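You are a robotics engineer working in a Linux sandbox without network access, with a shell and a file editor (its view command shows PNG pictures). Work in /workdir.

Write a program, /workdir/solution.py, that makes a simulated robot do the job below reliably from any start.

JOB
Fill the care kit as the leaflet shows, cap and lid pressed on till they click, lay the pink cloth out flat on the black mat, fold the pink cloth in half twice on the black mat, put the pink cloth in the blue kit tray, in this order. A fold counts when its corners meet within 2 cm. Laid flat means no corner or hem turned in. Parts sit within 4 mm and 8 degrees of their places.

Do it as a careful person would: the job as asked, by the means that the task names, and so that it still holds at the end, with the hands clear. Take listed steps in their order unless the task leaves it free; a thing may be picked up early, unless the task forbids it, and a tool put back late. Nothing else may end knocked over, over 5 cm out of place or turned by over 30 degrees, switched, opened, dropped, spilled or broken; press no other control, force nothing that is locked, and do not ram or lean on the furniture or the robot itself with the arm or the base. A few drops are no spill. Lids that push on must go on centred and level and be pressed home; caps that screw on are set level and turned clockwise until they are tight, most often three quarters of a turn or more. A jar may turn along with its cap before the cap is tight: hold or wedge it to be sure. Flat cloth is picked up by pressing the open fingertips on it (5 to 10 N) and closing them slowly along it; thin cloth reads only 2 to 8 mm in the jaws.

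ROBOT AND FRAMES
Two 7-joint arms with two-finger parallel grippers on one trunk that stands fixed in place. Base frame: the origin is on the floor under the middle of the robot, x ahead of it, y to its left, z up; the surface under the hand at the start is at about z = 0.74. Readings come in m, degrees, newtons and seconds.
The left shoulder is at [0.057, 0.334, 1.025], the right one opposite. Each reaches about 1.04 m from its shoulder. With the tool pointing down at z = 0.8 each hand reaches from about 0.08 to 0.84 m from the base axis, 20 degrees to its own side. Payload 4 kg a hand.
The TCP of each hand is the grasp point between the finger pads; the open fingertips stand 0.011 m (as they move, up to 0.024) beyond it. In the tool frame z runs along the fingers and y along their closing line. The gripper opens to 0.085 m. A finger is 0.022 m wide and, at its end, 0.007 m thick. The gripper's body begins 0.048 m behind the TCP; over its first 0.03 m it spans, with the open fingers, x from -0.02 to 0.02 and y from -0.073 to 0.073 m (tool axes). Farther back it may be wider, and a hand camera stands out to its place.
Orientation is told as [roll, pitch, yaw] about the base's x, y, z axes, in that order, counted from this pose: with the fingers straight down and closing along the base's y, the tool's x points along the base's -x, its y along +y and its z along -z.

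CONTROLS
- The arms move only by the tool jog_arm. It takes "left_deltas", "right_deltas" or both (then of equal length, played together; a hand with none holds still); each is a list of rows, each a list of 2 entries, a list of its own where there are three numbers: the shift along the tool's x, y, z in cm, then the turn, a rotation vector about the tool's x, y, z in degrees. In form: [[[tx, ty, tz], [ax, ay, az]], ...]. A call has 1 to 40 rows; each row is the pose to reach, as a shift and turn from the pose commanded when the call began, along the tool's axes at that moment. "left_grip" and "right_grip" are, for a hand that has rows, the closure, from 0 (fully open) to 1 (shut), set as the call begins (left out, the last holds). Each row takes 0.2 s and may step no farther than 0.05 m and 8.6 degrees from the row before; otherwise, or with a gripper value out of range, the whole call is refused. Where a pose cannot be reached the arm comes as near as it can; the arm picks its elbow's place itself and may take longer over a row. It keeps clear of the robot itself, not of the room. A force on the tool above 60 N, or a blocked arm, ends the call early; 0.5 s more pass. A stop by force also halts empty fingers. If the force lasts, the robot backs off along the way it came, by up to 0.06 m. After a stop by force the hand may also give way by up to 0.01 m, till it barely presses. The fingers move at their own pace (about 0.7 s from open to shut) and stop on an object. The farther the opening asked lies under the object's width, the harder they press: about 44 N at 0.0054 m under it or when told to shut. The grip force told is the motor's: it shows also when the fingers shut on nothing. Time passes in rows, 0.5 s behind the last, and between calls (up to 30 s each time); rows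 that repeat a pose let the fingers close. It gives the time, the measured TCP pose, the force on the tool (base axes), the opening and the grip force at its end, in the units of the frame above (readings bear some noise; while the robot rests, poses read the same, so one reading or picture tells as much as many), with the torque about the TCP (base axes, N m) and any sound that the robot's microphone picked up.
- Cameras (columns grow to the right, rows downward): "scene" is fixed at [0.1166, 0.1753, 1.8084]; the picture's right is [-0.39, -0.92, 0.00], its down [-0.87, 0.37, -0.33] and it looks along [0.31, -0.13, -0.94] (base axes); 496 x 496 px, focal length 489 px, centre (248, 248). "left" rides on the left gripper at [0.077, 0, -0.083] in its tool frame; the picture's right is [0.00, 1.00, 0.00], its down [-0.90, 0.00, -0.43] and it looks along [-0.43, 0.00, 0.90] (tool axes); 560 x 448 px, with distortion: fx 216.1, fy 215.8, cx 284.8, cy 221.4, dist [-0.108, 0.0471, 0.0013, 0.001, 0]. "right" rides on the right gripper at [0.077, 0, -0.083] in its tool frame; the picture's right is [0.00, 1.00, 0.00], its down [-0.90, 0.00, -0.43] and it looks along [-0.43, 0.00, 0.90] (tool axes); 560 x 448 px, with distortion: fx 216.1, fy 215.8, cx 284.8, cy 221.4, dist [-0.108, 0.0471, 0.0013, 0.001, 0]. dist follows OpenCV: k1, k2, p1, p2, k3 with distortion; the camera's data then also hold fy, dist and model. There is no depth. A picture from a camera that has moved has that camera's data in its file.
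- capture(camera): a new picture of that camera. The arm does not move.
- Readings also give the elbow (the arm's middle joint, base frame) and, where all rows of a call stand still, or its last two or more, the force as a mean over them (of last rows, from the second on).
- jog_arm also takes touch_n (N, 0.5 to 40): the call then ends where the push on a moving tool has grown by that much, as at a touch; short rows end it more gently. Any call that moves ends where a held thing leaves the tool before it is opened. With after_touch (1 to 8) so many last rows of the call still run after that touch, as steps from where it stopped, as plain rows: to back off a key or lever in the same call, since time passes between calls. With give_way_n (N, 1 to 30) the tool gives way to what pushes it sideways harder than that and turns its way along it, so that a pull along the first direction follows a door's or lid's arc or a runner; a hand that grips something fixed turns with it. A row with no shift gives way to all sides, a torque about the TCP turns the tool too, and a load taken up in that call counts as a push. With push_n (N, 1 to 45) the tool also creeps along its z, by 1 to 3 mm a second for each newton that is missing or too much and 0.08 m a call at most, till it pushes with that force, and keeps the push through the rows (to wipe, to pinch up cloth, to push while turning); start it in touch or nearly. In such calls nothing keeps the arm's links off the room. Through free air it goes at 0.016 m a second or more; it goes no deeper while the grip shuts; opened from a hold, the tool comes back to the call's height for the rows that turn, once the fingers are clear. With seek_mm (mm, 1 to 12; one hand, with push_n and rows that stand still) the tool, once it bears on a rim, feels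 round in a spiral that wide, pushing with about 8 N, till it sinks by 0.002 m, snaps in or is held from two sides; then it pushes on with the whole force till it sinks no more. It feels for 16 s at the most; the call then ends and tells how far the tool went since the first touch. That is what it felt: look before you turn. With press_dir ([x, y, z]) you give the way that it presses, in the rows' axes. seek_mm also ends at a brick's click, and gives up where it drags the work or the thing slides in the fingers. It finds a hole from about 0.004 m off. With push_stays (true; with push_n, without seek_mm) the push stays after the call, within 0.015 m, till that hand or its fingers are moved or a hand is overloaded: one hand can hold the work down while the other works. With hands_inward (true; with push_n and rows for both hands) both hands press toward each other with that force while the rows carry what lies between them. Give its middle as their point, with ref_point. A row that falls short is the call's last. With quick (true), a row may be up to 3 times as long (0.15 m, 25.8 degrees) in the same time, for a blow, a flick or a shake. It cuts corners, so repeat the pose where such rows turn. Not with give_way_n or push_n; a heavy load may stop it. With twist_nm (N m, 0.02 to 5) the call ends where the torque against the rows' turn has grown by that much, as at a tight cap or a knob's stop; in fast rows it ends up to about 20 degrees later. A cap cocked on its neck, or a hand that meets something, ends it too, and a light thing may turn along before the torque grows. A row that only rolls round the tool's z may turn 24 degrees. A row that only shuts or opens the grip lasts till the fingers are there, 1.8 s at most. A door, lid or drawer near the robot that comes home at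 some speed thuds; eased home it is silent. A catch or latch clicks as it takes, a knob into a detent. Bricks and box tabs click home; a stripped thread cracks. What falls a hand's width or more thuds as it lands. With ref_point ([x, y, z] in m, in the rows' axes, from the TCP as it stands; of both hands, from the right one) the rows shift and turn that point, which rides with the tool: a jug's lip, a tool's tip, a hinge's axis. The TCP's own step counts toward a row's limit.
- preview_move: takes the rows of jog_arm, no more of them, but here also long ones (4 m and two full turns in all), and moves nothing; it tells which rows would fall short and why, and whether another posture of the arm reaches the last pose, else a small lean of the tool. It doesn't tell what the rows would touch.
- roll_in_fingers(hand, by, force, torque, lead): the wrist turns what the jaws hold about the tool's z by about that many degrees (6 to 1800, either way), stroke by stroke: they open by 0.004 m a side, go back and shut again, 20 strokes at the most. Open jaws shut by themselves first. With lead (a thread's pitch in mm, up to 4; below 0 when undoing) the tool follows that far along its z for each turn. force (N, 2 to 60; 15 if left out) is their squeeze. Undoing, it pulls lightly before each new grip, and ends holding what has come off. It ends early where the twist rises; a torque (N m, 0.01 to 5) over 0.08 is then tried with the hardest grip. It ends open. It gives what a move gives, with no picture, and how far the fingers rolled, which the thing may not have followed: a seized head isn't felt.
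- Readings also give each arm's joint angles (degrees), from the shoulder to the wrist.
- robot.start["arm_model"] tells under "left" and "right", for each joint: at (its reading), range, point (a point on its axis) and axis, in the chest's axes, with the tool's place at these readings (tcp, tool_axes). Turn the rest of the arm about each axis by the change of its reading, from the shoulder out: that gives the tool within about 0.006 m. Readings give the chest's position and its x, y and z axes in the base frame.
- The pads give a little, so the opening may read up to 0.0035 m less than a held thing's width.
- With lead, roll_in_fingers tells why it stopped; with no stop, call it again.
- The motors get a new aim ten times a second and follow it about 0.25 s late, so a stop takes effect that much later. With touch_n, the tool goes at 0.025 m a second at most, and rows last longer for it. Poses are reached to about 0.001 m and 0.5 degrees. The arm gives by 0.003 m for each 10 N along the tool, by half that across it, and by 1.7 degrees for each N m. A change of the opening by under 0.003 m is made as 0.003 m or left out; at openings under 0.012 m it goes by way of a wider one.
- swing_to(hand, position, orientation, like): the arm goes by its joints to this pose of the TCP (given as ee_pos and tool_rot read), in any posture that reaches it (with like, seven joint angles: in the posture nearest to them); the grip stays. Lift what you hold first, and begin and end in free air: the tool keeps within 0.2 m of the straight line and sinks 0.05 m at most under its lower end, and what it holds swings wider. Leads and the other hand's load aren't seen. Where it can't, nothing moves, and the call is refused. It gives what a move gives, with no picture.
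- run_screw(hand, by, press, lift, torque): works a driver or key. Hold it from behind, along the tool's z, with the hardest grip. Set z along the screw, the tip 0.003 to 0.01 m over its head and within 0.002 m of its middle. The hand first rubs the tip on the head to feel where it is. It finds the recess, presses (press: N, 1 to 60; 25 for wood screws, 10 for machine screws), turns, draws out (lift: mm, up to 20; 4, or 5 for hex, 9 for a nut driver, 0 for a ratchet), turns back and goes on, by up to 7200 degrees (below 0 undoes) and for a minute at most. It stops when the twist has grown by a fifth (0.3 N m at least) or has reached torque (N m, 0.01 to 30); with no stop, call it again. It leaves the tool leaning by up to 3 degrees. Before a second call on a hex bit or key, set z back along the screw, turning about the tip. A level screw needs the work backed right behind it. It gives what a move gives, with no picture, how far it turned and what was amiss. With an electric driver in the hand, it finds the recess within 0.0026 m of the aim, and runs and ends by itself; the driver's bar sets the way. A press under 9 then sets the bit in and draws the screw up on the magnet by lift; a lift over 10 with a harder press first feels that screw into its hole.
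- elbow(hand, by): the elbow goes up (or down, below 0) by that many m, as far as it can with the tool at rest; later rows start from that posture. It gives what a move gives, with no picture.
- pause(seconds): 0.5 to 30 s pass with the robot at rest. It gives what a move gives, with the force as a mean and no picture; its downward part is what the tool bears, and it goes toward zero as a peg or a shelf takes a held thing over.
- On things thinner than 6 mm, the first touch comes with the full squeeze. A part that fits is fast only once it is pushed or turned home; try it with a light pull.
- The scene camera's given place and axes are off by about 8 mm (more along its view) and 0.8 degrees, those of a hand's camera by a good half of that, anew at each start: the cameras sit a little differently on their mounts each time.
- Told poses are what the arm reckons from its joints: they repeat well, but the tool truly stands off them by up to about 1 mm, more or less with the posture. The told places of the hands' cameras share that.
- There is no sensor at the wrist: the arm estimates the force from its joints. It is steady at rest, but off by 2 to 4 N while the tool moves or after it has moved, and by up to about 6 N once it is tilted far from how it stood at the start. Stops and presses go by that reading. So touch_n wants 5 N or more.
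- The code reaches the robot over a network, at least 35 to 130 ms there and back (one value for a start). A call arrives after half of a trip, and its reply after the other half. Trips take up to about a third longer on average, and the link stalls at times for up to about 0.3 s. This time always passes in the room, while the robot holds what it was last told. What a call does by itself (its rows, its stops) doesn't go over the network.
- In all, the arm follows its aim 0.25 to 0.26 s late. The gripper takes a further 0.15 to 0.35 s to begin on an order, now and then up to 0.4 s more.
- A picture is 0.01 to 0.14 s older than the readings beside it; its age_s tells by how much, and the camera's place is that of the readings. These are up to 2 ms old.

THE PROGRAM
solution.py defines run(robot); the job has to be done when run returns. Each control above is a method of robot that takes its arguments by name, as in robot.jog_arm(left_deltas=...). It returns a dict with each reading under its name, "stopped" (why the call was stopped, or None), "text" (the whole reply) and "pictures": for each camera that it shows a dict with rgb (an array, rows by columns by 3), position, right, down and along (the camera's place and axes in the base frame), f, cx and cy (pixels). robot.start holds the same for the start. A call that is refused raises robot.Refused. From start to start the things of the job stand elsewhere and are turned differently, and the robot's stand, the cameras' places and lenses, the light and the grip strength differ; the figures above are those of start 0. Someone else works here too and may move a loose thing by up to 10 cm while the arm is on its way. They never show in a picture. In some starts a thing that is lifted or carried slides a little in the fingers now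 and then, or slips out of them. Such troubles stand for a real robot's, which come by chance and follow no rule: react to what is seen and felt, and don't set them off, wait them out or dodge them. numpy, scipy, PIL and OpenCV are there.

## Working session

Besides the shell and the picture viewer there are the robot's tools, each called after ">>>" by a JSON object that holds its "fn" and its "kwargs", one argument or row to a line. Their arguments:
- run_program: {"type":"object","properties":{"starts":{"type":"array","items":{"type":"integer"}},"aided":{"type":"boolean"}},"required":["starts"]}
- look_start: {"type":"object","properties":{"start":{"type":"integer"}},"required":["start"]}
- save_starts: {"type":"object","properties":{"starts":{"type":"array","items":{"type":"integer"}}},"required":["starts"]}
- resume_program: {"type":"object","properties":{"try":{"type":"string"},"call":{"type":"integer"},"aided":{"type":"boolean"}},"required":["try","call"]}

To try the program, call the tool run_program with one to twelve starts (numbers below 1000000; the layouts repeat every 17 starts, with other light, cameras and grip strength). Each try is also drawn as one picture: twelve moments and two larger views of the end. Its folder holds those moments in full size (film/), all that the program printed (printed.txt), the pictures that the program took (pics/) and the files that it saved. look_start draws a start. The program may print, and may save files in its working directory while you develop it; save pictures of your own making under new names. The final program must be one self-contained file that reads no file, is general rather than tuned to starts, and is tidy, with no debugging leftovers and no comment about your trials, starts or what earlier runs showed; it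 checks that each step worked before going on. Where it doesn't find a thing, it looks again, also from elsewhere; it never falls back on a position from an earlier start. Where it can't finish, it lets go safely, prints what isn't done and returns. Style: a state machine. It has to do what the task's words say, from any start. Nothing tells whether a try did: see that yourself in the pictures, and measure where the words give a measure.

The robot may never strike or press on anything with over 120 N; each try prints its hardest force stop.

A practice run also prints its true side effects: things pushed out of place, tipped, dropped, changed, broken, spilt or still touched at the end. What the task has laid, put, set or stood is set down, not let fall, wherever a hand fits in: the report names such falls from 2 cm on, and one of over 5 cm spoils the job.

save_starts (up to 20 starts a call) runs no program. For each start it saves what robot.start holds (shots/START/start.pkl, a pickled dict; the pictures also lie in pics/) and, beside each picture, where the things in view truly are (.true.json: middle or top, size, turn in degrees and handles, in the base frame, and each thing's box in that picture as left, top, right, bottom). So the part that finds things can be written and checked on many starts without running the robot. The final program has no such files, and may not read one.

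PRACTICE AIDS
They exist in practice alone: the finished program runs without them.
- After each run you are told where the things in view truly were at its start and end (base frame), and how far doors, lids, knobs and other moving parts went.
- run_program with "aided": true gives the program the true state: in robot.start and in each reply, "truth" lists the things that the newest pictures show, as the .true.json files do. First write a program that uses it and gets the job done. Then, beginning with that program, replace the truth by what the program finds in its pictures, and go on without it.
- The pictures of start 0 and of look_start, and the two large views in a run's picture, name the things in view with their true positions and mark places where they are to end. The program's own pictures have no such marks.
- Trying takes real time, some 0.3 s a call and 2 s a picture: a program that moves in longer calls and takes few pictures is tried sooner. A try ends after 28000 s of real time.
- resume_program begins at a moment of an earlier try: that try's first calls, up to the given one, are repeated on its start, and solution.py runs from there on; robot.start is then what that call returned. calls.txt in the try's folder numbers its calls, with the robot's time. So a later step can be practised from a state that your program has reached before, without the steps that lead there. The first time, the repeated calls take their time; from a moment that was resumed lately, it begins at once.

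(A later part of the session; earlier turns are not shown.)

```bash
cd /workdir && cat src/60_clothmoves.py
```

```text
@dataclass(frozen=True)
class Grip:
    """A way to pinch cloth: the open fingertips press on it and gather a ridge as they close."""
    opening: float
    outside: float  # how far beyond the given point the outer finger starts
    roll: float  # lowers the outer finger to the mat while the inner one stands on the cloth
    follow: float  # 0.5 keeps the inner finger in its place while they close, 0 their middle


RIDGE = Grip(0.047, 0.0235, 0.0, 0.0)  # astride a line to fold along
HEM = Grip(0.044, 0.003, 0.5, 0.5)
FLAP = Grip(0.036, 0.018, 0.0, 0.5)  # astride a fold that stands up
ONE_LAYER = 0.00215  # a ridge of one layer reads less than this in the jaws


@dataclass(frozen=True, eq=False)
class Hold:
    """A pinch: the open hand's pose on the cloth, and the way from its outer finger to its inner one."""
    pose: Pose
    inward: np.ndarray
    grip: Grip
    cost: float = 0.0
    turn: float = 0.0  # what the hand has to turn by to line the held hem up
    level: float = TABLE  # the height of the fingertips when they bear on the cloth

    def closed_to(self, opening, z):
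        """The pose for this opening, with the fingertips at height z."""
        pose, grip = self.pose, self.grip
        spot = pose.point + pose.axes[:, 2] * tip_length(grip.opening) + self.inward * (grip.opening - opening) * grip.follow
        roll = grip.roll * np.sign(self.inward @ towards(pose.heading + 90))
        return fingertips_on(at(spot, z), pose.heading, pose.pitch, roll, opening)


def astride(hand, point, inward, pitch, level=TABLE):
    """The hold that gathers a ridge from point on inward. The hand leans about the fingertips' edges at point."""
    ahead = azimuth(hand, point)
    heading = ahead + wrap(bearing(-inward) - ahead)
    middle = at(point + inward * 0.011 * towards(pitch)[0], TABLE)
    return Hold(fingertips_on(middle, heading, pitch, 0, RIDGE.opening), towards(heading + 90), RIDGE, level=level)


def hands_apart(left, right):
    """Can both hands take these poses without meeting, or one of them being under the other arm?"""
    body = np.vstack(hand_pieces(HEM.opening))[::3]
    one, other = (pose.point + body @ pose.axes.T for pose in (left, right))
    return norm(one[:, None] - other).min() > 0.07 and all(
        norm(np.linspace(SHOULDER[hand], own.point, 20)[:, :2] - beside.point[:2]).min() > 0.14
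        for hand, own, beside in (('left', left, right), ('right', right, left)))


class ClothMoves(Machine):
    """What the hands can do with cloth. The left hand does the looking and the dragging."""

    def __init__(self, hands):
        super().__init__(hands)
        self.mat = self.room = self.shape = None

    def look_at_cloth(self, z, *likely):
        """Looks at the likely spots (in the mat's frame), then from elsewhere till the cloth is all in view."""
        best = None
        for x, y in (*likely, (0, 0), (0.1, 0.12), (0.3, 0.1), (0, -0.3), (0.1, 0.3), (-0.15, 0)):
            beyond = max(0, x - 0.14)
            pose = lookout('left', self.mat.world([x - beyond, y, 0]), 0.42, pitch=8 + 120 * beyond)
            view = self.look_from('left', pose, FULL_OPENING)
            shape, whole = cloth_shape(view, self.mat.world([x, y, 0]), self.room, z)
            if shape and (whole or best is None or shape.area > best.area):
                best = shape
            if whole:
                break
        if best is None:
            raise GiveUp('the cloth is nowhere to be seen')
        self.shape = best
        return best

    def hover(self, hand, pose, opening):
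        """Brings the hand over the cloth, a hand's width short of pose."""
        now, above = self.hands.pose[hand], pose.shifted(UP * 0.02 - pose.axes[:, 2] * 0.05)
        high = above.at_least(OVER_PARTS + 0.04)
        self.hands.move(**{hand: [high if now.point[2] > OVER_PARTS else now, above]}, opening=opening)

    # ---- dragging

    def sliding_way(self, start, end):
        """Poses that take the left fingertips from start to end, or None."""
        points = np.linspace(at(start, TABLE), at(end, TABLE), 2 + int(norm(end - start) / 0.1))
        ahead, ways = azimuth('left', points.mean(0)), []
        for turn in (0, 45, -45, 90, -90):
            way = [self.room.touching('left', point, ahead + turn) for point in points]
            if all(way):
                ways.append((max(norm(pose.angles[1:]) for pose in way) + abs(turn) / 5, way))
                if ways[-1][0] < 20:
                    break
        return min(ways, key=lambda option: option[0])[1] if ways else None

    def slide(self, way, run_up):
        """Draws the cloth's top layer along with the shut left fingertips, through the given poses.
        They skim over it along run_up before they land."""
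        first = way[0].shifted(-run_up)
        self.hover('left', first, 0.0)
        self.hands.move(left=first.shifted(UP * 0.014), step=0.02)
        landing = [first.shifted(UP * 0.007), first.shifted(UP * 0.004), way[0].shifted(UP * 0.003)]
        self.hands.bear_down(self.hands.paths({'left': landing + [pose.shifted(-UP * 0.0012) for pose in way[:1] + way + way[-1:]]}, 0.01))
        self.hands.move(left=way[-1].shifted(UP * 0.04))

    # ---- pinching

    def holds_at(self, hand, point, inward, grip, slacks=(0,)):
        """The pinches that the hand can make at point, closing along inward or turned from it by one of the slacks."""
        for flip, slack in itertools.product((90, -90), slacks):
            closing = spin(slack) @ inward
            spot = at(point + closing * (grip.opening / 2 - grip.outside - 0.011 * abs(towards(slack)[1])), TABLE)
            ahead = azimuth(hand, spot)
            heading = ahead + wrap(bearing(closing) + flip - ahead)
            pose = self.room.touching(hand, spot, heading, grip.opening, level=True, most=45)
            if pose:
                yield Hold(pose, closing, grip, abs(slack) / 15 + (pose.pitch / 30) ** 2 + abs(heading - ahead) / 200)

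    def best_hold(self, hand, point, inward, grip):
        return min(self.holds_at(hand, point, inward, grip), key=lambda hold: hold.cost, default=None)

    def approach(self, holds):
        """Brings the hands over their holds. Tells whether the cloth still lies where it was seen."""
        for hand, hold in holds.items():
            self.hover(hand, hold.pose, hold.grip.opening)
        return self.shape.lies_in(self.hands.look(hand))

    def bear_down(self, holds, opening, depths, shut=False):
        self.hands.bear_down({hand: [hold.closed_to(opening, hold.level - depth) for depth in depths]
                              for hand, hold in holds.items()}, 0.0 if shut else opening)

    def land(self, holds):
        """Presses the hovering fingertips on the cloth. Returns the holds with the heights that they met it at."""
        opening = max(hold.grip.opening for hold in holds.values())
        self.hands.move(**{hand: hold.closed_to(opening, TABLE + 0.016) for hand, hold in holds.items()})
        self.bear_down(holds, opening, (-0.009, -0.003, 0.002, 0.005, 0.005))
        return {hand: replace(hold, level=TABLE + (self.hands.measured(hand).point - hold.closed_to(opening, TABLE).point)[2])
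                for hand, hold in holds.items()}

    def gather(self, holds):
        """Shuts the landed fingers step by step. Tells whether all hands hold cloth."""
        for opening in np.arange(0.012, max(map(self.hands.opening, holds)) - 0.002, 0.006)[::-1]:
            self.bear_down(holds, opening, [0.004])
        self.bear_down(holds, 0.004, [0.002] * 3, shut=True)
        self.bear_down(holds, 0.004, [-0.003] * 2, shut=True)
        return self.holding(*holds)

    def pinch_flap(self, hold, height):
        """Shuts the hovering right hand on a fold, with the fingertips at this height. Tells whether it holds it."""
        self.hands.move(right=hold.closed_to(FLAP.opening, TABLE + 0.02), step=0.012)
        for opening in (FLAP.opening, 0.027, 0.018, 0.012, 0.0):
            self.hands.bear_down({'right': [hold.closed_to(max(opening, 0.004), TABLE + height)] * 3}, opening)
        return self.holding('right')

    def stand_on_lower_hem(self, hem, back):
        """Fingertips only draw the layer that they stand on. So the hovering right hand slides the upper of two layers
        back from their hem, then leans till the fingertips' outer edges stand on the lower one. Returns that hold."""
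        def hem_now():
            points = hem + np.linspace(-0.016, 0.016, 11)[:, None] * np.cross(UP, back)
            return hem - back * (hem_shift(self.hands.look('right'), points, -back) or 0)

        hem = hem_now()
        edge = hem - back * 0.005
        hold = self.land({'right': astride('right', edge, back, 2)})['right']
        self.bear_down({'right': hold}, RIDGE.opening, [0.0005])
        for _ in range(6):  # the lower layer may slide along for a while
            if (edge - hem) @ back < 0.0025:
                edge = hem + back * 0.0037
                self.bear_down({'right': astride('right', edge, back, 2, hold.level)}, RIDGE.opening, [0.0005] * 3)
                hem = hem_now()
        leaning = [astride('right', edge, back, pitch, hold.level - 0.0012) for pitch in (2, -4, -10, -16, -22, -28, -28)]
        self.hands.bear_down({'right': [hold.closed_to(RIDGE.opening, hold.level - 0.004) for hold in leaning]})
        return leaning[-1]

    def draw_taut(self, hold, back):
        """The right hand strokes its ridge's upper layer out to the hem again. Tells whether it then holds the ridge."""
        stroke = [(11, 7), (22, 7), (22, 2), (22, -1), (22, -1), (17, -1), (11, -1), (6, -1), (6, -1), (6, 2), (6, 5), (1, 5), (1, 4)]
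        for opening, steps in ((0.0135, [(0, 4)] * 3), (0.0135, stroke), (0.0, [(1, 4)] * 4)):  # mm back and up
            self.hands.bear_down({'right': [hold.closed_to(opening, hold.level + z / 1000).shifted(back * x / 1000)
                                            for x, z in steps]}, opening)
        if self.hands.opening('right') < ONE_LAYER:  # lifting the ridge's other end raises a lower layer that has sunk
            self.hands.move(left=self.hands.pose['left'].shifted(UP * 0.025), step=0.012)
            for opening in (0.026, 0.018, 0.0):
                self.hands.bear_down({'right': [hold.closed_to(opening, hold.level + 0.002)] * 4}, opening)
        return self.holding('right')

    def spread(self, holds):
        """Undoes a pinch: the fingertips stroke the ridge flat as they open."""
        for opening in (0.014, 0.026, 0.038):
            self.bear_down(holds, opening, [0.001])
        self.let_go(*holds)

    def holding(self, *hands):
        return all(0.001 < self.hands.opening(hand) < 0.016 for hand in hands)

    def carry(self, stations, step):
        self.hands.move(**{hand: [station[hand] for station in stations] for hand in stations[0]}, step=step)

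    def let_go(self, *hands, wipe=np.zeros(3)):
        """Opens the hands a little, strokes the cloth along wipe and lifts them off; the right one goes to rest."""
        poses = {hand: self.hands.pose[hand] for hand in hands}
        self.hands.play({hand: [pose] * 2 for hand, pose in poses.items()}, max(0.03, *map(self.hands.opening, hands)))
        for shift, step in ((wipe, 0.008), (wipe + UP * 0.055, 0.015)):
            self.hands.move(**{hand: pose.shifted(shift) for hand, pose in poses.items()}, step=step)
        if 'right' in hands:
            now = self.hands.pose['right']
            self.hands.move(right=[now.shifted([-0.03, -0.04, 0.09]), REST['right']])

    # ---- hanging it up and laying it down

    def raise_ridge(self, height):
        self.carry([{hand: fingertips_on(at(pose.tip, TABLE + height), pose.heading, pose.pitch, 0, 0)
                     for hand, pose in self.hands.pose.items()}], 0.012)

    def leaves_cloth_at(self, point):
        """Does the right hand see a layer lying at point, under the ridge that it has raised?"""
        view, points = self.hands.look('right'), at(point, TABLE) + grid(0.004, 0.002)
        return pink_or_glaring(view.rgb[view.pixels(points)]).mean() > 0.6

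    def trail(self, end, onward, run, wipe):
        """Lifts the ridge that both hands hold till the halves hang together, and lays them down behind it.

        On its way down the ridge travels onward by run, which unrolls corners that meet the mat the wrong way round.
        It comes to rest across that way, with its middle at end.
        """
        def station(middle, height, share=1.0):
            turn = share * wrap(2 * (bearing(poses['left'].tip - poses['right'].tip) - bearing(onward) - 90)) / -2
            return {hand: fingertips_on(at(middle + spin(turn) @ (pose.tip - start) * 0.995, TABLE + height),
                                        pose.heading + turn, pose.pitch, 0, 0) for hand, pose in poses.items()}

        poses = dict(self.hands.pose)
        start = (poses['left'].tip + poses['right'].tip) / 2
        self.carry([station(start, 0.165, 0), station(end - onward * run, 0.165)], 0.02)
        self.carry([station(end - onward * run * left, height)
                    for left, height in ((0.93, 0.128), (0.74, 0.112), (0.45, 0.07), (0.115, 0.02), (0, 0.006))], 0.015)
        self.let_go(*poses, wipe=onward * wipe)

    def corner_holds(self, hand, tip, way):
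        """The pinches near a tip, on the hem that leads (way) to the other hand."""
        sign = 1 if hand == 'left' else -1
        spots = [azimuth(hand, self.mat.world([x, 0.1 * sign, 0])) for x in (-0.2, 0.12)]
        point, along, stray = self.shape.edge(tip, way, 0.04)
        turn = wrap(-90 * sign - bearing(along))
        for hold in self.holds_at(hand, point, np.cross(UP, along) * way, HEM, (0, 15, -15)):
            if all(abs(hold.pose.heading + turn - spot) < 135 for spot in spots):
                yield replace(hold, turn=turn, cost=hold.cost + 6 * ramp(stray, 0.002, 0.008))

    def pair_holds(self, first, second):
        """Holds for the left hand at a tip and for the right at the next one counterclockwise, or None."""
        pairs = itertools.product(self.corner_holds('left', first, 1), self.corner_holds('right', second, -1))
        for left, right in sorted(pairs, key=lambda pair: pair[0].cost + pair[1].cost):
            if first.point[1] > second.point[1] - 0.05 and hands_apart(left.pose, right.pose):
                return {'left': left, 'right': right}

    def shake_out(self, holds):
        """Lifts the cloth by a hem, pulls that taut and lays the cloth down away from the robot."""
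        def station(middle, gap, share=1.0):
            across = towards(90 + (1 - share) * (bearing(left - right) - 90))
            return {hand: tips_at(middle + side * gap / 2 * across, holds[hand].pose.heading + share * holds[hand].turn)
                    for hand, side in (('left', 1), ('right', -1))}

        if not self.approach(holds) or not self.gather(self.land(holds)):
            return self.let_go(*holds)
        left, right = (self.hands.pose[hand].tip for hand in ('left', 'right'))
        gap, top = norm(left - right), self.mat.world([-0.1, -0.015, 0])
        self.carry([station(at((left + right) / 2 * (1 - share) + top * share, TABLE + z), gap, share)
                    for share, z in ((0, 0.04), (0.25, 0.15), (0.5, 0.23), (0.75, 0.3), (1, 0.32))], 0.035)
        self.hands.feel('left', self.hands.pose['left'].shifted(towards(90) * max(0.01, 0.29 - gap)), 5)
        if not self.holding(*holds):
            raise Interrupted('the cloth slipped')
        gap = norm(self.hands.pose['left'].tip - self.hands.pose['right'].tip) - 0.008
        self.carry([station(self.mat.world([x, -0.015, z]), gap)
                    for x, z in ((-0.2, 0.31), (-0.2, 0.26), (-0.08, 0.13), (0.05, 0.03), (0.085, 0.005))], 0.025)
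        self.let_go(*holds, wipe=towards(0) * 0.035)
```

```bash
cd /workdir && cat src/61_clothjob.py src/90_run.py
```

```text
CLOTH_STEPS = ['lay the cloth flat', 'fold it in half', 'fold it in half again', 'put it in the tray']


class ClothJob(ClothMoves):
    """Lays the cloth flat, folds it twice and puts it in the tray."""

    def __init__(self, hands, kit):
        super().__init__(hands)
        self.kit = kit
        self.folds = 0
        self.least_lack, self.stalled = math.inf, 0  # the flattest that it has lain, and how many looks ago
        self.dragged_to = []
        self.squared_at = None  # after how many drags it was last squared up
        self.steps_done = 0

    def undone(self):
        return CLOTH_STEPS[self.steps_done:]

    # ---- finding the mat and the cloth

    def begin(self):
        self.hands.move(right=[self.hands.pose['right'].at_least(OVER_PARTS + 0.05), REST['right']])
        return self.calibrate

    def find_mat(self):
        for spot in ((0.48, 0.2), (0.4, 0.05), (0.55, 0.35), (0.6, 0.1)):
            view = self.look_from('left', lookout('left', spot, 0.48, pitch=10))
            self.mat = spot_mat(view)
            if self.mat:
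                return view
        raise GiveUp('the mat is nowhere to be seen')

    def calibrate(self):
        """Finds how the left camera sits on its hand, and what stands behind the mat."""
        self.count('calibrate', 3)
        views = [self.find_mat()]
        ahead = azimuth('left', self.mat.origin)
        for x, y, height, heading, pitch in ((0, 0, 0.26, ahead + 90, 0), (-0.03, 0, 0.26, ahead - 90, 0),
                                             (0, 0, 0.42, 0, 8), (0.08, -0.1, 0.42, 0, 25), (0.12, 0.15, 0.42, 0, 28)):
            views.append(self.look_from('left', lookout('left', self.mat.world([x, y, 0]), height, heading, pitch)))
        self.mat, mount, share = align(MAT_OUTLINE, self.mat, views, self.hands.mounts['left'])
        if share < 0.6:
            return self.calibrate
        self.hands.mounts['left'] = mount
        self.room = Room(self.mat, views, self.kit)
        return self.inspect

    def inspect(self):
        """Looks at the cloth and decides what it needs next."""
        self.count('look at the cloth', 60)
        shape = self.look_at_cloth(TABLE + 0.001 * 2 ** self.folds)
        on_mat = self.room.margin(shape.outline).min() > 0.002
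        if self.folds == 2 and shape.is_rectangle(SIDE / 2 - 0.006, SIDE / 2):
            self.steps_done = 3
            return self.stow
        if self.folds and shape.is_rectangle(SIDE / 2, SIDE):
            self.steps_done = 2
            return self.fold_twice
        if self.folds == 1 and shape.is_rectangle(SIDE / 2, SIDE - 0.03) and self.tries.get('stretch the strip', 0) < 4:
            return self.stretch
        self.steps_done = 0
        if self.folds or shape.lack < self.least_lack - 0.006:
            self.folds, self.least_lack, self.stalled = 0, shape.lack, 0
        else:
            self.stalled += 1
        if shape.is_flat(0.011 if self.tries.get('turn the cloth over', 0) < 2 or self.stalled < 3 else 0.02):
            self.steps_done = int(on_mat)
            return self.square_up if on_mat else self.centre
        if self.stalled >= 10:
            return self.turn_over
        if shape.area < 0.052:
            return self.draw_out
        if self.stalled % 3 == 2:
            return self.unroll if shape.lack > 0.04 else self.iron
        return self.centre if self.stalled in (4, 7) else self.smooth

    # ---- laying it flat

    def drag(self, options, otherwise=None, run_up=0.0):
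        """Makes the cheapest drag that the hand has room for, of options (cost, start, end)."""
        def cost(option):
            return option[0] + 3 * sum(norm(option[1] - end) < 0.03 for end in self.dragged_to[-3:])

        for _, start, end in sorted(options, key=cost):
            way = self.sliding_way(start, end)
            if way:
                self.dragged_to.append(end)
                self.slide(way, run_up * unit(end - start))
                return self.inspect
        return otherwise or self.turn_over

    def draw_out(self):
        """Draws a heap's most corner-like tip over the mat, so that the cloth trails out behind it."""
        shape, options = self.shape, []
        ends = self.mat.world(grid(0.18, 0.02))
        ends = ends[(ends[:, 0] < self.mat.origin[0] + 0.15) & (self.room.margin(ends) > 0.012)]
        for tip in shape.tips:
            way, length = unit(ends - tip.inside + 1e-9), norm(ends - tip.inside)
            outward = unit(unit(tip.point - shape.middle) - 0.5 * tip.inward)
            middles = shape.middle + way * np.maximum(length - 0.1, 0)[:, None]
            cost = (min(tip.flaw, 5) + 5 * (1 - way @ outward) + 4 * ramp(length, 0.14, 0.0)
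                    + 25 * norm(middles - self.mat.world([-0.01, -0.02, 0])))
            options.append((cost.min(), tip.inside, ends[cost.argmin()]))
        return self.drag(options)

    def corner_drags(self, unrolling):
        """Outward drags of the corners, rated by where they leave the cloth and by how much they unroll of it.

        What is turned under sticks to the mat, so it rolls out as the rest is drawn away from it.
        """
        shape, options = self.shape, []
        rim, gaps = shape.shortfalls()
        missing = norm(gaps)
        slants, lengths = np.array(list(itertools.product(range(-40, 41, 10), np.arange(0.06 if self.stalled else 0.03, 0.25, 0.015)))).T
        for tip in shape.tips:
            ends = tip.inside - lengths[:, None] * np.array([spin(slant) @ tip.inward for slant in slants])
            moved, turns = shape.dragged(tip.inside, ends, rim)
            outline, _ = shape.dragged(tip.inside, ends, shape.outline[::20])
            rolled = 0.4 * ((moved - rim) * unit(gaps + 1e-9)).sum(-1)
            rolled = np.minimum(rolled, np.maximum(rolled, 0) * ramp(missing, 0.02, 0.04))
            left = np.maximum(missing + rolled, -0.01) * (missing > 0.009)
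            cost = (unrolling * (1000 * left.mean(1) + 500 * left.max(1))
                    + 300 * np.maximum(0.03 - self.room.margin(moved), 0).mean(1)
                    + 300 * (~self.room.on_table(outline, 0) | (self.room.gap(outline) < 0.005)).mean(1)
                    + 0.15 * np.abs(wrap(4 * (shape.whole.turn + turns)) / 4)
                    + 2 / (1 + self.stalled) * np.clip(tip.flaw - 1.5, 0, 6) + (slants / 35) ** 2)
            cost[~self.room.on_table(ends, 0.018)] = math.inf
            options += [(cost[k], tip.inside, ends[k]) for k in np.argsort(cost)[:6] if cost[k] < math.inf]
        return options

    def smooth(self):
        return self.drag(self.corner_drags(unrolling=True))

    def centre(self):
        return self.drag(self.corner_drags(unrolling=False))

    def brush_out(self, point, lack, otherwise):
        """Brushes what may be curled up toward its place, point, presses it down there and draws the cloth taut."""
        whole = self.shape.whole
        outward = unit(whole.world(np.trunc(whole.local(point) / (0.4 * SIDE))) - whole.origin)
        start = point - 0.018 * outward
        pulls = [length for length in (0.025, 0.015) if self.room.margin(point + length * outward) > 0.004] + [0.006]
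        return self.drag([(-pull, start, start + pull * outward) for pull in pulls if self.room.on_table(start, 0.016)],
                         otherwise, 0.03 + 1.5 * lack)

    def iron(self):
        """What does not roll out may be creased upward."""
        return self.brush_out(self.shape.worst[0], self.shape.lack, self.centre)

    def unroll(self):
        """The fingertips pin a flap that is turned under to the mat, and draw the cloth back from over it."""
        point, gap = self.shape.worst
        start = point - gap - 0.011 * unit(gap)
        return self.drag([(0, start, start - min(1.1 * norm(gap), 0.08) * unit(gap))], self.centre)

    def square_up(self):
        """The near right corner ends up outermost, where it needs the most cloth: its diagonal must not be slack."""
        near_right, far_right, far_left, near_left = self.shape.corners()
        if norm(near_right - far_left) > norm(far_right - near_left) + 0.003 or self.squared_at == len(self.dragged_to):
            return self.fold_once
        self.squared_at = len(self.dragged_to) + 1
        return self.brush_out(near_right, 0.0, self.fold_once)

    def turn_over(self):
        """What dragging does not undo falls open when the cloth hangs by two neighbouring corners, or comes on top."""
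        self.count('turn the cloth over', 8)
        shape, plans, self.least_lack = self.shape, [], math.inf
        for first, second in itertools.permutations([tip for tip in shape.tips if tip.angle < 130], 2):
            beyond = shape.share_beyond(first.point, second.point)
            if 0.17 < norm(second.point - first.point) < 0.32 and beyond < 0.3:
                holds = self.pair_holds(first, second)
                if holds:
                    plans.append((min(first.flaw, 5) + min(second.flaw, 5) + 10 * beyond
                                  + sum(hold.cost for hold in holds.values()) / 3, holds))
        if not plans:
            return self.draw_out
        self.shake_out(min(plans, key=lambda plan: plan[0])[1])
        return self.inspect

    # ---- folding it

    def fold_once(self):
        """Both hands lift the cloth by the ends of its middle line, so that the halves hang equally long."""
        near_right, far_right, far_left, near_left = self.shape.corners()
        # Wrinkles run along the longer diagonal, so a side's slack lies in its half toward that.
        skew = np.clip((norm(far_right - near_left) - norm(far_left - near_right)) / 0.01, -0.6, 0.6)
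        left, right = ((near + far) / 2 + unit(far - near) * share * max(0, SIDE - norm(far - near)) / 2
                       for near, far, share in ((near_left, far_left, -skew), (near_right, far_right, skew)))
        inward = {'left': unit(right - left), 'right': unit(left - right)}
        onward = np.cross(inward['right'], UP)
        holds = {hand: self.best_hold(hand, end + inward[hand] * 0.014, onward, RIDGE)
                 for hand, end in (('left', left), ('right', right))}
        if not all(holds.values()):
            return self.centre
        if not self.approach(holds):
            self.let_go(*holds)
            return self.inspect
        self.gather(holds := self.land(holds))
        for hand, other in itertools.permutations(holds):
            if self.holding(other) and not self.holding(hand):  # a ridge that is lifted runs on to the far hem
                self.hands.move(**{one: self.hands.pose[one].shifted(UP * 0.025) for one in holds}, step=0.012)
                self.hands.set_opening(RIDGE.opening, hand)
                self.gather(self.land({hand: replace(holds[hand], pose=holds[hand].pose.shifted(inward[hand] * 0.01))}))
        if self.holding(*holds):
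            self.folds = 1
            self.raise_ridge(0.04)
            self.trail(self.mat.world([0.04, -0.048, 0]), self.mat.way(0), 0.21, 0.025)
        else:
            self.let_go(*holds)
        return self.inspect

    def fold_twice(self):
        """Lifts the strip by its middle line too: the left hand at the first fold, the right at both open hems."""
        self.count('fold the cloth again', 5)
        near_right, far_right, far_left, near_left = self.shape.corners()
        back = np.cross(unit(near_left + far_left - near_right - far_right), UP)
        hem, fold = self.shape.hem(-back, (near_right + near_left) / 2), self.shape.hem(back, (far_right + far_left) / 2)
        self.hands.move(left=tips_at(self.mat.world([0.1, 0.2, 0.22]), 0))
        if not self.approach({'right': astride('right', hem, back, 2)}):
            self.let_go('right')
            return self.inspect
        right, left = self.stand_on_lower_hem(hem, back), astride('left', fold + back * 0.005 + np.cross(UP, back) * 0.002, -back, 0)
        self.hover('left', left.pose, RIDGE.opening)
        holds = {**self.land({'left': left}), 'right': right}
        if self.gather(holds) and self.draw_taut(right, back):
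            self.raise_ridge(0.04)
            if not self.leaves_cloth_at(self.hands.pose['right'].tip + back * 0.02):
                self.folds = 2
                self.trail(self.mat.world([0.0, -0.125, 0]), self.mat.way(-90), 0.28, 0.0)
                return self.inspect
            self.raise_ridge(0.008)
        self.spread(holds)
        return self.inspect

    def stretch(self):
        """Draws the strip's ends outward in turn, so that a ridge which was left in it lies down."""
        near_right, far_right, far_left, near_left = self.shape.corners()
        ends = [(near_right + far_right) / 2, (near_left + far_left) / 2]
        end, other = ends if self.count('stretch the strip', 4) % 2 else ends[::-1]
        outward = unit(end - other)
        return self.drag([(0, end - 0.016 * outward, end + min(0.025, self.room.margin(end) - 0.02) * outward)], self.inspect)

    # ---- putting it in the tray

    def stow(self):
        """Draws the folded cloth by its last fold over the tray's rim, so that its layers never hang free."""
        tries = self.count('put the cloth in the tray', 6)
        self.hands.move(left=REST['left'])
        near_right, far_right, *_ = self.shape.corners()
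        along = unit(far_right - near_right)
        inward = np.cross(UP, along)
        fold = self.shape.hem(-inward, (near_right + far_right) / 2)
        entered = self.room.in_tray(fold, 0.022)
        if entered:
            hold = Hold(tips_at(at(fold, TABLE), bearing(along)), inward, FLAP)
        else:
            self.kit.find_tray()
            hold = self.best_hold('right', fold, inward, FLAP)
        if hold is None:
            raise GiveUp('there is no room for the fingers at the fold')
        tray = self.kit.tray
        heading = hold.pose.heading + wrap(tray.turn - bearing(along))
        if not self.approach({'right': hold}) or not self.pinch_flap(hold, max(0.007 - 0.002 * tries, 0.001) + 0.004 * entered):
            self.let_go('right')
            return self.check_stowed
        way = [at(self.hands.pose['right'].tip - inward * 0.005, TABLE + 0.03)] + [
            tray.world(COMPARTMENT + [0, y, z]) for y, z in ((0.144, 0.075), (-0.006, 0.075), (-0.041, 0.04), (-0.066, 0.011))]
        self.hands.move(right=[tips_at(point, heading) for point in way[:1] + way[1 + 2 * entered:]], step=0.015)
        self.let_go('right')
        return self.check_stowed

    def check_stowed(self):
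        shape = self.look_at_cloth(TABLE + 0.008, self.mat.local(self.kit.tray.world(COMPARTMENT + [0, 0.05, 0]))[:2])
        if not self.room.in_tray(shape.outline, -0.004).all():
            return self.stow
        if not shape.is_rectangle(SIDE / 2, SIDE / 2):
            raise GiveUp('the cloth came out of its folds in the tray')
        return self.finish

    def finish(self):
        self.hands.move(left=REST['left'])

    def recover(self):
        """Trails what is still held down onto the mat, lets go and clears the hands away."""
        poses = dict(self.hands.pose)
        held = [hand for hand in poses if 0.0003 < self.hands.opening(hand) < 0.012 and poses[hand].tip[2] > TABLE + 0.05]
        if held:
            middle = np.mean([poses[hand].tip for hand in held], 0)
            for x, sink in ((-0.1, 0), (0.05, middle[2] - TABLE - 0.012)):
                shift = [self.mat.origin[0] + x - middle[0], 0, 0]
                self.hands.move(**{hand: tips_at(poses[hand].tip + shift - UP * sink, poses[hand].heading)
                                   for hand in held}, step=0.025)
        self.hands.set_opening(0.04, 'left', 'right')
        for hand in ('left', 'right'):
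            self.hands.move(**{hand: self.hands.pose[hand].at_least(OVER_PARTS + 0.05)})
        for hand in ('right', 'left'):
            self.hands.swing(hand, REST[hand])
        return self.inspect


def run(robot):
    hands = Hands(robot)
    kit = KitJob(hands)
    cloth = ClothJob(hands, kit)
    for job in (kit, cloth):
        try:
            job.run()
        except GiveUp as reason:
            with suppress(Interrupted, robot.Refused):
                job.recover()
            print(f'Gave up, as {reason}. Not done:', '; '.join(kit.undone() + cloth.undone()))
            return
```

```bash
cd /workdir && cat dev/spy.py && cat /tmp/m3.py && cat src/40_cloth.py
```

```text
# ---- development wrapper
import builtins, time as _time, pickle as _pickle
CAP = 1e9
_log = open('log.txt', 'a', buffering=1)
def print(*a): builtins.print(*a, file=_log)
_NAMES = dict(tin='silver polish tin', blower='red dust blower', mist='blue mist bottle', lid='purple tin lid', cap='orange pump cap', brush='yellow port brush', swab='green swab tube', dropper='brown dropper bottle', tray='blue kit tray', cloth='pink cloth', mat='black mat')
def _r(v, k=1000, n=1): return (np.asarray(v, float) * k).round(n).tolist()
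def _i(v): return np.rint(np.asarray(v, float) * 1000).astype(int).tolist()
class Spy:
    def __init__(s, r):
        s.r = r; s.start = r.start; s.Refused = r.Refused; s.n = 0; s.truth = {}; s.t0 = _time.time(); s.take(r.start); s.last = r.start; s.job = None; s.story = []; s.state = ''; s.dbg = None
    def take(s, out):
        s.truth.update({t['name']: t for t in out.get('truth', [])})
    def T(s, n): return s.truth.get(_NAMES[n])
    def C(s): return np.array(s.T('cloth')['own_corners']) if s.T('cloth') else None
    def __getattr__(s, name):
        def call(**kw):
            out = getattr(s.r, name)(**kw); s.n += 1; s.take(out)
            if name != 'capture': s.last = out
            notes = ' '.join(l for l in out['text'].split('\n') if not l.startswith(('left_', 'right_', 'time_s', 'chest', 'left joints', 'right joints', 'truth')))
            if name == 'capture':
                h = kw['camera']; print(f'  #{s.n} capture {h}')
                if h == 'scene': return out
                cv2.imwrite(f'shot_{s.n:03d}.png', out['pictures'][h]['rgb'][..., ::-1]) if isinstance(s.job, ClothJob) else 0; q = s.job.hands.measured(h); _pickle.dump((out['pictures'][h], (q.point, *q.angles), s.job.hands.opening(h), s.job.hands.mounts.get(h), out.get('truth')), open(f'cap_{s.n:03d}.pkl', 'wb'))
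            else:
                hs = [h for h in ('left', 'right') if h + '_deltas' in kw or kw.get('hand') == h]
                opts = {k: (round(float(v), 2) if isinstance(v, float) else v) for k, v in kw.items() if not k.endswith('deltas') and k not in ('press_dir', 'position', 'orientation', 'like')}
                print(f'  #{s.n} t={out["time_s"]}', opts, *[f"{h[0]} {_r(out[h+'_ee_pos'])} {out[h+'_tool_rot']} F={out[h+'_force']} w={out[h+'_gripper_width']*1000:.1f}/{out[h+'_gripper_force']}" for h in hs], notes[:260])
                if getattr(s.job, 'held', None) and s.T(s.job.held[0]): t = s.T(s.job.held[0]); print('      inhand', s.job.held[0], _r(np.array(t['centre']) - out['right_ee_pos'], n=0), t['tilt'])
                if isinstance(s.job, ClothJob) and s.job.mat and s.T('cloth'): print('      cloth', _i(s.C() - s.job.mat.origin), s.T('cloth').get('lies_open'))
            return out
        return call
def _trace(cls, name, show=None):
    f = getattr(cls, name)
    def g(self, *a, **k):
        if show is None:
            SPY.job = self; SPY.state = name; print(f'STATE {name} t={SPY.last.get("time_s")} wall={_time.time()-SPY.t0:.0f}')
            if SPY.last.get('time_s', 0) > CAP and name in ('inspect', 'survey', 'pick'): raise GiveUp('CAP')
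        out = f(self, *a, **k)
        if show: print('   ', name, show(self, out, *a))
        return out
    g.__name__ = name
    setattr(cls, name, g)
def _tracef(name, show):
    f = globals()[name]
    def g(*a, **k):
        out = f(*a, **k); print('   ', name, show(out, *a)); return out
    globals()[name] = g
def _err(n, p):
    t = SPY.T(n)
    return f'{n} {_r(p)}' + (f' err {_r((np.array(p) - t["centre"])[:2])} z {t["foot_top_z"]} tilt {t["tilt"]}' if t else '')
_PN = {id(p): n for n, p in PARTS.items()}
_HELP = {'find_mat', 'find_tray', 'empty_pockets', 'standing', 'short_of_goal', 'holds', 'let_go_', 'look_at_cloth', 'undone', 'missing'}
for _c in (KitJob, ClothJob):
    for _n in [n for n, f in vars(_c).items() if hasattr(f, '__code__') and n not in _HELP and f.__code__.co_argcount == 1 and not f.__code__.co_flags & 4]: _trace(_c, _n)
for _n in ('recover', 'survey'): _trace(KitJob, _n, lambda s, o, _n=_n: SPY.story.append(_n[:3]))
_trace(KitJob, 'check', lambda s, o: SPY.story.append(('' if o == s.pick else '!') + 'k'))
_trace(ClothMoves, 'leaves_cloth_at', lambda s, o, p: o and _note('DROPPED'))
_trace(KitJob, 'measure', lambda s, o, n, *a: None if o is None else _err(n, o))
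_trace(KitJob, 'picking_pose', lambda s, o, n: (n, o.angles.round()))
_trace(Part, 'spot', lambda s, o, *a: (_err(_PN[id(s)], o[0]), round(float(o[1]), 2)))
_tracef('align', lambda o, *a: (_r(o[0].origin[:2]), round(o[0].turn, 2), None if o[1] is None else _r(o[1]), round(float(o[2]), 2)))
_tracef('centre_of_rings', lambda o, v, g, *a: (_r(o), 'moved', _r((o - g)[:2])))

def _px(p): return tuple(int(round(x)) for x in ((SPY.dbg[1][1] + .27 - p[1]) * 1000, (SPY.dbg[1][0] + .27 - p[0]) * 1000))
def _save(): cv2.imwrite(SPY.dbg[2], SPY.dbg[0])
def _note(text):
    SPY.story.append(text); print('  NOTE', text)
    if SPY.dbg: SPY.dbg[3] += 1; cv2.putText(SPY.dbg[0], text, (4, 540 - 24 * SPY.dbg[3]), 0, .8, (0, 255, 255), 2, cv2.LINE_AA); _save()
def _drawn(o, view, middle, room, z=TABLE):
    shape, whole = o
    if shape is None or not whole: return None
    cells = at(middle, z) + grid(0.27, 0.001)[::-1]
    im = np.ascontiguousarray(square(np.stack([view.sample(view.rgb[..., k], cells) for k in (2, 1, 0)], -1)).astype(np.uint8))
    im[square((room.gap(cells) > 0) & (room.gap(cells) < .006))] = (0, 0, 200)
    SPY.dbg = [im, middle, f'dbg_{SPY.n:03d}.png', 0]
    for t in shape.tips:
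        c = (0, 255, 0) if t.flaw < 2 else (0, 160, 255)
        cv2.circle(im, _px(t.point), 5, c, 1, cv2.LINE_AA); cv2.putText(im, f'{t.flaw:.1f}', np.add(_px(t.point), (7, -5)).tolist(), 0, .6, c, 1, cv2.LINE_AA)
    C = SPY.C()
    if C is not None:
        for k, c in enumerate(C):
            cv2.drawMarker(im, _px(c), (255, 255, 0), cv2.MARKER_TILTED_CROSS, 7); cv2.putText(im, f'c{k}' + (f':{(c[2]-TABLE)*1000:.0f}' if c[2] > TABLE + .0075 else ''), np.add(_px(c), (5, 18)).tolist(), 0, .6, (255, 255, 0), 1, cv2.LINE_AA)
    _note(f'{shape.area / SIDE ** 2 * 100:.0f}'); print('    open', SPY.T('cloth') and SPY.T('cloth').get('lies_open'))
    folds = getattr(SPY.job, 'folds', 0)
    if C is not None and folds == 1:
        o = np.argsort(-C[:, 1]); L, R = (sorted(k, key=lambda i: -SPY.flat[i, 0]) for k in (o[:2], o[2:]))
        _note('T-B' + ''.join(str(_i((C[k[1]] - C[k[0]])[:2])).replace(' ', '') for k in (L, R)))
    elif C is not None and folds == 2: _note(f'all{_i(norm(C[:, None] - C).max())}'); _note(''.join(str(_i((C[k] - C[np.argmax(SPY.flat @ [1, -1, 0])])[:2])).replace(' ', '') for k in np.argsort(-SPY.flat @ [2, -1, 0])[1:]))
    elif C is not None: SPY.flat = C
    return round(shape.area, 4), [(_i(t.point[:2] - room.mat.origin[:2]), round(t.angle), round(float(t.flaw), 1)) for t in shape.tips]
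_tracef('cloth_shape', _drawn)
_tracef('hem_shift', lambda o, *a: o and _r(o))
def _slid(s, o, way, run_up):
    cv2.arrowedLine(SPY.dbg[0], _px(way[0].tip), _px(way[-1].tip), (0, 0, 255), 2, cv2.LINE_AA, tipLength=.1); _save(); SPY.story.append({'smooth': 'S', 'draw_out': 'D', 'centre': 'C', 'iron': 'I', 'square_up': 'Q', 'unroll': 'U', 'stretch': 'X'}.get(SPY.state, '?'))
    return [(_i(q.tip - s.mat.origin), q.angles.round().tolist()) for q in way]
_trace(ClothMoves, 'slide', _slid)
def _pinched(s, o, holds):
    out = []
    for h, hold in holds.items():
        p = hold.pose.point + hold.pose.axes[:, 2] * tip_length(hold.grip.opening); y = hold.pose.axes[:, 1] * hold.grip.opening / 2
        cv2.line(SPY.dbg[0], _px(p - y), _px(p + y), (255, 0, 0) if s.holding(h) else (0, 0, 255), 2, cv2.LINE_AA); cv2.putText(SPY.dbg[0], h[0], np.add(_px(p), (6, 0)).tolist(), 0, .6, (255, 0, 0), 1, cv2.LINE_AA)
        out.append((h, hold.pose.angles.round().tolist(), round(hold.turn), s.hands.opening(h)))
    _save(); SPY.story.append('P' + '/'.join(f'{s.hands.opening(h) * 1000:.1f}' for h in holds))
    return out
_trace(ClothMoves, 'gather', _pinched)
_trace(Shape, 'lies_in', lambda s, o, v: o or _note('MOVED'))
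_trace(Shape, 'is_flat', lambda s, o, sl: (o, _i(s.lack), s.whole.turn))
_trace(Shape, 'is_rectangle', lambda s, o, w, l: (o, _i(sorted(cv2.minAreaRect(s.outline[:, :2].astype(np.float32))[1])), round(s.area / w / l, 2)))
_trace(ClothMoves, 'trail', lambda s, o, *a: '')
_lg = ClothMoves.let_go
def _let_go(self, *hs, **k):
    SPY.story.append('J' + '/'.join(f'{self.hands.opening(h) * 1000:.1f}' for h in hs)); _lg(self, *hs, **k)
ClothMoves.let_go = _let_go
for _n, _t in (('draw_taut', 'R'), ('pinch_flap', 'F')): _trace(ClothMoves, _n, lambda s, o, *a, _t=_t: SPY.story.append(f'{_t}{s.hands.opening("right") * 1000:.1f}'))
_trace(Shape, 'corners', lambda s, o: ('sides', _i(norm(o - np.roll(o, -1, 0))), 'diag', _i(norm(o[:2] - o[2:]))))
_hs0 = hem_shift
def hem_shift(*a):
    o = _hs0(*a); SPY.story.append('h-' if o is None else f'h{o * 1000:.0f}'); return o
_run = run
def run(robot):
    global SPY
    SPY = Spy(robot)
    try: _run(SPY)
    finally: print('STORY', ' '.join(SPY.story))
    pass
import sys,glob,re,cv2,numpy as np
no=sys.argv[1]; L=[]
for s in sys.argv[2].split(','):
    fs=sorted(glob.glob(f'/workdir/runs/{no}_start{s}/dbg_*.png'),key=lambda f:int(re.findall(r'\d+',f)[-1]))
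    row=[cv2.resize(cv2.imread(f),(300,300),interpolation=cv2.INTER_AREA) for f in fs][:int(sys.argv[3]) if len(sys.argv)>3 else 12]
    while len(row)%6: row.append(np.zeros((300,300,3),np.uint8))
    cv2.putText(row[0],'s'+s,(4,14),0,.5,(0,255,255),1,cv2.LINE_AA)
    L+= [np.hstack(row[i:i+6]) for i in range(0,len(row),6)]
cv2.imwrite('/workdir/v/m.png',np.vstack(L))


# ---------------------------------------------------------------------------- the cloth

SIDE = 0.298
GLARE = 200  # from this much red on, the cloth's colour may be washed out
MAT_HALF = np.array([0.195, 0.22])
MAT_OUTLINE = Outline(*rectangle(-MAT_HALF, MAT_HALF, 0.0), np.array([-0.5, 1.0, 0.0]))


def spot_mat(view):
    """A rough place of the black mat, or None."""
    black = spot_rectangle(view, 'dark', TABLE, 0.06)
    if black is None or abs(max(black[1]) - 2 * MAT_HALF[1]) > 0.04:
        return None
    middle, sides, turn = black
    return Place(at(middle, TABLE), wrap(2 * (turn + 90 * (sides[0] > sides[1]))) / 2)


def is_pink(rgb):
    red, green, blue = np.moveaxis(rgb, -1, 0)
    excess = 0.65 * red + 0.35 * blue - green
    return (excess > np.maximum(12, 0.12 * red)) & (blue > 0.85 * green) & (red > 0.97 * blue) & (green > 0.35 * red)


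def pink_or_glaring(rgb):
    return is_pink(rgb) | (rgb[..., 0] > GLARE)


class Room:
    """What the hands must keep clear of at the mat: the filled kit, and all that hides the table behind the mat."""

    STEP = 0.005

    def __init__(self, mat, views, kit):
        self.mat, self.kit = mat, kit
        cells = mat.origin + grid(0.6, self.STEP)
        on_mat = self.margin(cells) > -0.005
        free = (cells[:, 0] < mat.origin[0] + 0.13) | (np.abs(kit.tray.local(cells)[:, :2]) < TRAY_HALF + 0.015).all(1)
        for view in views:
            free |= view.shows(cells) & ((view.colour_at(cells, 'table') > 0.4) | is_pink(view.rgb[view.pixels(cells)])
                                         | on_mat & (view.colour_at(cells, 'dark') > 0.5))
        self.first, self.gaps = cells[0], distance_transform_edt(~opened(square(~free), 5)) * self.STEP

    def margin(self, points):
        """How far inside the mat's edges the points lie."""
        return (MAT_HALF - np.abs(self.mat.local(points)[..., :2])).min(-1)

    def on_table(self, points, margin):
        """Do the points lie this far inside the table's edges and the tray's side?"""
        x, y, _ = np.moveaxis(self.mat.local(points), -1, 0)
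        return np.minimum.reduce([x + 0.225, 0.27 - y, y + 0.225]) > margin

    def in_tray(self, points, margin):
        """Do the points lie this far inside the tray's compartment?"""
        return (np.abs(self.kit.tray.local(points) - COMPARTMENT)[..., :2] < 0.097 - margin).all(-1)

    def gap(self, points):
        """How far the points lie from what stands behind the mat."""
        index = np.rint((points - self.first) / self.STEP).astype(int).clip(0, len(self.gaps) - 1)
        return self.gaps[index[..., 0], index[..., 1]]

    def admits(self, pose, body):
        """Is there room for the hand, given by the points of its body, at pose?"""
        points = pose.point + body @ pose.axes.T
        return self.gap(points).min() > 0.012 and clearance(points, self.kit.tray, self.kit.standing()) > 0.008

    def touching(self, hand, point, heading, opening=0.0, level=False, most=54):
        """The pose with the fingertips on point that leans least, or None. If level, both touch."""
        body = np.vstack(hand_pieces(opening))
        for pitch, roll in LEANS:
            if math.hypot(pitch, roll) > most:
                return None
            if roll == 0 or not level and pitch % 9 == roll % 9 == 0:
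                pose = fingertips_on(point, heading, pitch, roll, opening)
                if reachable(hand, pose) and reachable(hand, pose.shifted(UP * 0.04)) and self.admits(pose, body):
                    return pose


def fingertips_on(point, heading, pitch, roll, opening):
    """The pose in which the fingertips' middle is over point and their lowest edge as high as it."""
    pose = Pose(point, heading, pitch, roll)
    edge = np.abs(pose.axes[2, :2]) @ [0.011, opening / 2 + 0.007]
    return pose.holding([0, 0, tip_length(opening)], point + UP * edge)


def line_through(points):
    """A line's middle and direction, and how far the points stray from it."""
    middle = points.mean(0)
    along = np.linalg.svd(points - middle, full_matrices=False)[2][0]
    along *= np.sign(along @ (points[-1] - points[0]))
    return middle, along, np.abs((points - middle) @ np.cross(UP, along)).max()


def crossing(point, along, other, other_along):
    return point + along * np.linalg.lstsq(np.array([along, -other_along]).T, other - point, rcond=None)[0][0]


def hem_shift(view, points, outward):
    """How far outward the cloth's edge lies from the points where it was, or None if it is not near them."""
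    redness = np.maximum(view.rgb[..., 0] - np.minimum(view.rgb[..., 1], 160), 0)
    offsets, strength = view.edges(redness, points, np.tile(-outward, (len(points), 1)), 0.012)
    return -np.median(offsets[strength > 0.3]) if (strength > 0.3).mean() > 0.5 else None


@dataclass(frozen=True, eq=False)
class Tip:
    """A point where the cloth's outline turns. flaw is near 0 where it looks like a true, flat corner."""
    index: int
    point: np.ndarray
    ahead: np.ndarray  # the outline's direction from here, counterclockwise
    behind: np.ndarray  # and clockwise
    angle: float
    flaw: float

    @property
    def inward(self):
        return unit(self.ahead + self.behind)

    @property
    def inside(self):
        """Where a fingertip just fits on it."""
        return self.point + 0.016 * self.inward


class Shape:
    """The cloth as seen from above. Its outline has a point each mm, counterclockwise."""

    def __init__(self, outline):
        self.outline = outline
        moments = cv2.moments((outline[:, :2] * 1000).astype(np.float32))
        self.area = moments['m00'] / 1e6
        self.middle = at(np.array([moments['m10'], moments['m01']]) / moments['m00'] / 1000, outline[0, 2])
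        behind, ahead = (np.roll(outline, shift, 0) - outline for shift in (14, -14))
        angles = np.degrees(np.arctan2(np.cross(ahead, behind)[:, 2], (ahead * behind).sum(1))) % 360
        self.tips = [self.tip(k) for k in np.flatnonzero(angles < 140)
                     if angles[k] == angles.take(k + np.arange(-12, 13), mode='wrap').min()]

    def stretch(self, index, first, last):
        """The outline's points from first to last mm beyond index."""
        return self.outline.take(index + np.arange(first, last, np.sign(last)), 0, mode='wrap')

    def tip(self, index):
        (middle, ahead, stray), (other, behind, other_stray) = (
            line_through(self.stretch(index, 5 * way, 30 * way)) for way in (1, -1))
        angle = (bearing(behind) - bearing(ahead)) % 360
        apex = crossing(middle, ahead, other, behind)
        blunt = norm(self.stretch(index, -6, 7) - apex).min()
        bowed = max(line_through(self.stretch(index, 5 * way, 70 * way))[2] for way in (1, -1))
        flaw = (abs(angle - 90) / 10 + max(0, blunt - 0.0015) / 0.001 + max(0, stray - 0.0006, other_stray - 0.0006) / 0.0007
                + min(1.0, max(0, bowed - 0.002) / 0.003))
        return Tip(index, apex if blunt < 0.005 else self.outline[index], ahead, behind, angle, flaw)

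    def edge(self, tip, way, distance):
        """The outline at this distance from the tip, counterclockwise (way 1) or clockwise (-1):
        its point, its direction away from the tip, and how far it strays from a straight line on the way."""
        mm = round(distance * 1000)
        point, along, _ = line_through(self.stretch(tip.index, (mm - 16) * way, (mm + 17) * way))
        return point, along, line_through(self.stretch(tip.index, 5 * way, (mm + 17) * way))[2]

    def corners(self):
        """Where the lines of its four sides meet: near right, far right, far left, near left."""
        middle, _, turn = cv2.minAreaRect(self.outline[:, :2].astype(np.float32))
        offsets, sides = self.outline - at(middle, self.middle[2]), []
        for outward in (towards(wrap(4 * turn) / 4 + a) for a in (180, -90, 0, 90)):
            along = offsets @ np.cross(UP, outward)
            side = self.outline[(offsets @ outward > 0) & (np.abs(along) < 0.75 * along.max())]
            x, y, *point = cv2.fitLine(side[:, :2].astype(np.float32) * 1000, cv2.DIST_HUBER, 0, 0.01, 0.01).ravel()
            sides.append((at(point, self.middle[2] * 1000) / 1000, at((x, y), 0)))
        return np.array([crossing(*sides[k], *sides[(k + 1) % 4]) for k in range(4)])

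    @cached_property
    def whole(self):
        """The place of the whole square whose sides follow most of the outline."""
        def flush(values):
            low, high = values.min() + SIDE / 2, values.max() - SIDE / 2
            middles = (low, high) if low - high > 0.012 else [(low + high) / 2]
            return max((np.exp(-((np.abs(values - middle) - SIDE / 2) / 0.005) ** 2).sum(), middle) for middle in middles)

        def fit(turn):
            (one, x), (other, y) = (flush(values) for values in (self.outline @ spin(turn)).T[:2])
            return one + other, Place(spin(turn) @ [x, y, self.middle[2]], turn)

        return max(map(fit, np.arange(-45, 45, 0.5)), key=lambda option: option[0])[1]

    def shortfalls(self):
        """Points round the whole square, and the way from the outline to each."""
        rim = self.whole.world([point for point in grid(SIDE / 2, SIDE / 4) if np.abs(point).max() > 0.4 * SIDE])
        return rim, rim - self.outline[norm(rim[:, None] - self.outline).argmin(1)]

    @cached_property
    def worst(self):
        """The point of the whole square that the outline falls shortest of, and the way to it."""
        return max(zip(*self.shortfalls()), key=lambda pair: norm(pair[1]))

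    @property
    def lack(self):
        return norm(self.worst[1])

    def is_flat(self, slack):
        return self.area > 0.955 * SIDE ** 2 and self.lack < slack

    def lies_in(self, view):
        """Does the view show the cloth's edges where they were?"""
        inward = np.cross(UP, unit(np.roll(self.outline, -5, 0) - np.roll(self.outline, 5, 0)))
        inside, outside = self.outline + 0.008 * inward, self.outline - 0.008 * inward
        fits = pink_or_glaring(view.rgb[view.pixels(inside)]) & ~is_pink(view.rgb[view.pixels(outside)])
        shown = view.shows(inside) & view.shows(outside)
        return fits[shown].sum() > 0.7 * shown.sum()

    def is_rectangle(self, width, length):
        """Is this the shape of layers of that size whose edges lie on each other?"""
        sides = sorted(cv2.minAreaRect(self.outline[:, :2].astype(np.float32))[1])
        return np.abs(np.subtract(sides, (width, length))).max() < 0.018 and self.area > 0.84 * width * length

    def dragged(self, start, ends, points):
        """Where the points get to and how far the cloth turns, as it trails behind start going to each of the ends."""
        arm, axis, shifts = norm(start - self.middle), unit(start - self.middle), ends - start
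        off = np.arctan2(np.cross(axis, shifts)[:, 2], shifts @ axis)
        turns = off - 2 * np.arctan(np.tan(off / 2) * np.exp(-norm(shifts) / (arm + self.area / 6 / arm)))
        spins = Rotation.from_rotvec(turns[:, None] * UP).as_matrix()
        return ends[:, None] + np.einsum('kij,pj->kpi', spins, points - start), np.degrees(turns)

    def hem(self, outward, point):
        """The outline's outermost point on the line through point, as a finger's width meets it."""
        beside = np.abs((self.outline - point) @ np.cross(UP, outward))
        return point + outward * ((self.outline[beside < beside.min() + 0.01] - point) @ outward).max()

    def share_beyond(self, a, b):
        """The share of the area that lies to the right of the line from a to b."""
        right = np.cross(UP, unit(a - b))
        cut = self.outline - np.minimum((self.outline - a) @ right, 0)[:, None] * right
        return cv2.contourArea(cut[:, :2].astype(np.float32)) / self.area


def cloth_shape(view, middle, room, z=TABLE):
    """The shape of the cloth round middle, or None, and whether all of it is in view."""
    cells = at(middle, z) + grid(0.34, 0.001)
    image = square(np.stack([view.sample(view.rgb[..., k], cells) for k in range(3)], -1))
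    red, shown = image[..., 0], square(view.shows(cells))
    glaring = (red > GLARE) & square((room.margin(cells) > 0) & (room.gap(cells) > 0.01) | room.in_tray(cells, 0.004))
    mask = largest(opened(shown & (is_pink(cv2.GaussianBlur(image, (0, 0), 1)) | glaring), 7)).astype(np.uint8)
    if mask.sum() < 3000:
        return None, False
    # The edge lies where the red is halfway between the cloth's and the ground's.
    inside, near = (grow(mask, np.ones((7, 7))) > 0 for grow in (cv2.erode, cv2.dilate))
    high, low = (cv2.GaussianBlur(red * zone, (0, 0), 4) / (cv2.GaussianBlur(np.float32(zone), (0, 0), 4) + 1e-9)
                 for zone in (inside, ~near))
    mask = inside | near & np.where(high > low + 25, red > (high + low) / 2, mask > 0)
    contour = max(cv2.findContours(mask.astype(np.uint8), cv2.RETR_EXTERNAL, cv2.CHAIN_APPROX_NONE)[0], key=len)[:, 0]
    outline = gaussian_filter1d(square(cells)[contour[:, 1], contour[:, 0]], 1.0, axis=0, mode='wrap')
    outline = outline[::int(np.sign(cv2.contourArea(outline[:, :2].astype(np.float32), True)))]
    outline = np.vstack([outline, outline[:1]])
    run = np.r_[0, np.cumsum(norm(np.diff(outline, axis=0)))]
    outline = np.stack([np.interp(np.arange(0, run[-1], 0.001), run, column) for column in outline.T], -1)
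    return Shape(outline), bool(np.pad(shown[1:-1, 1:-1], 1)[near].all())
```

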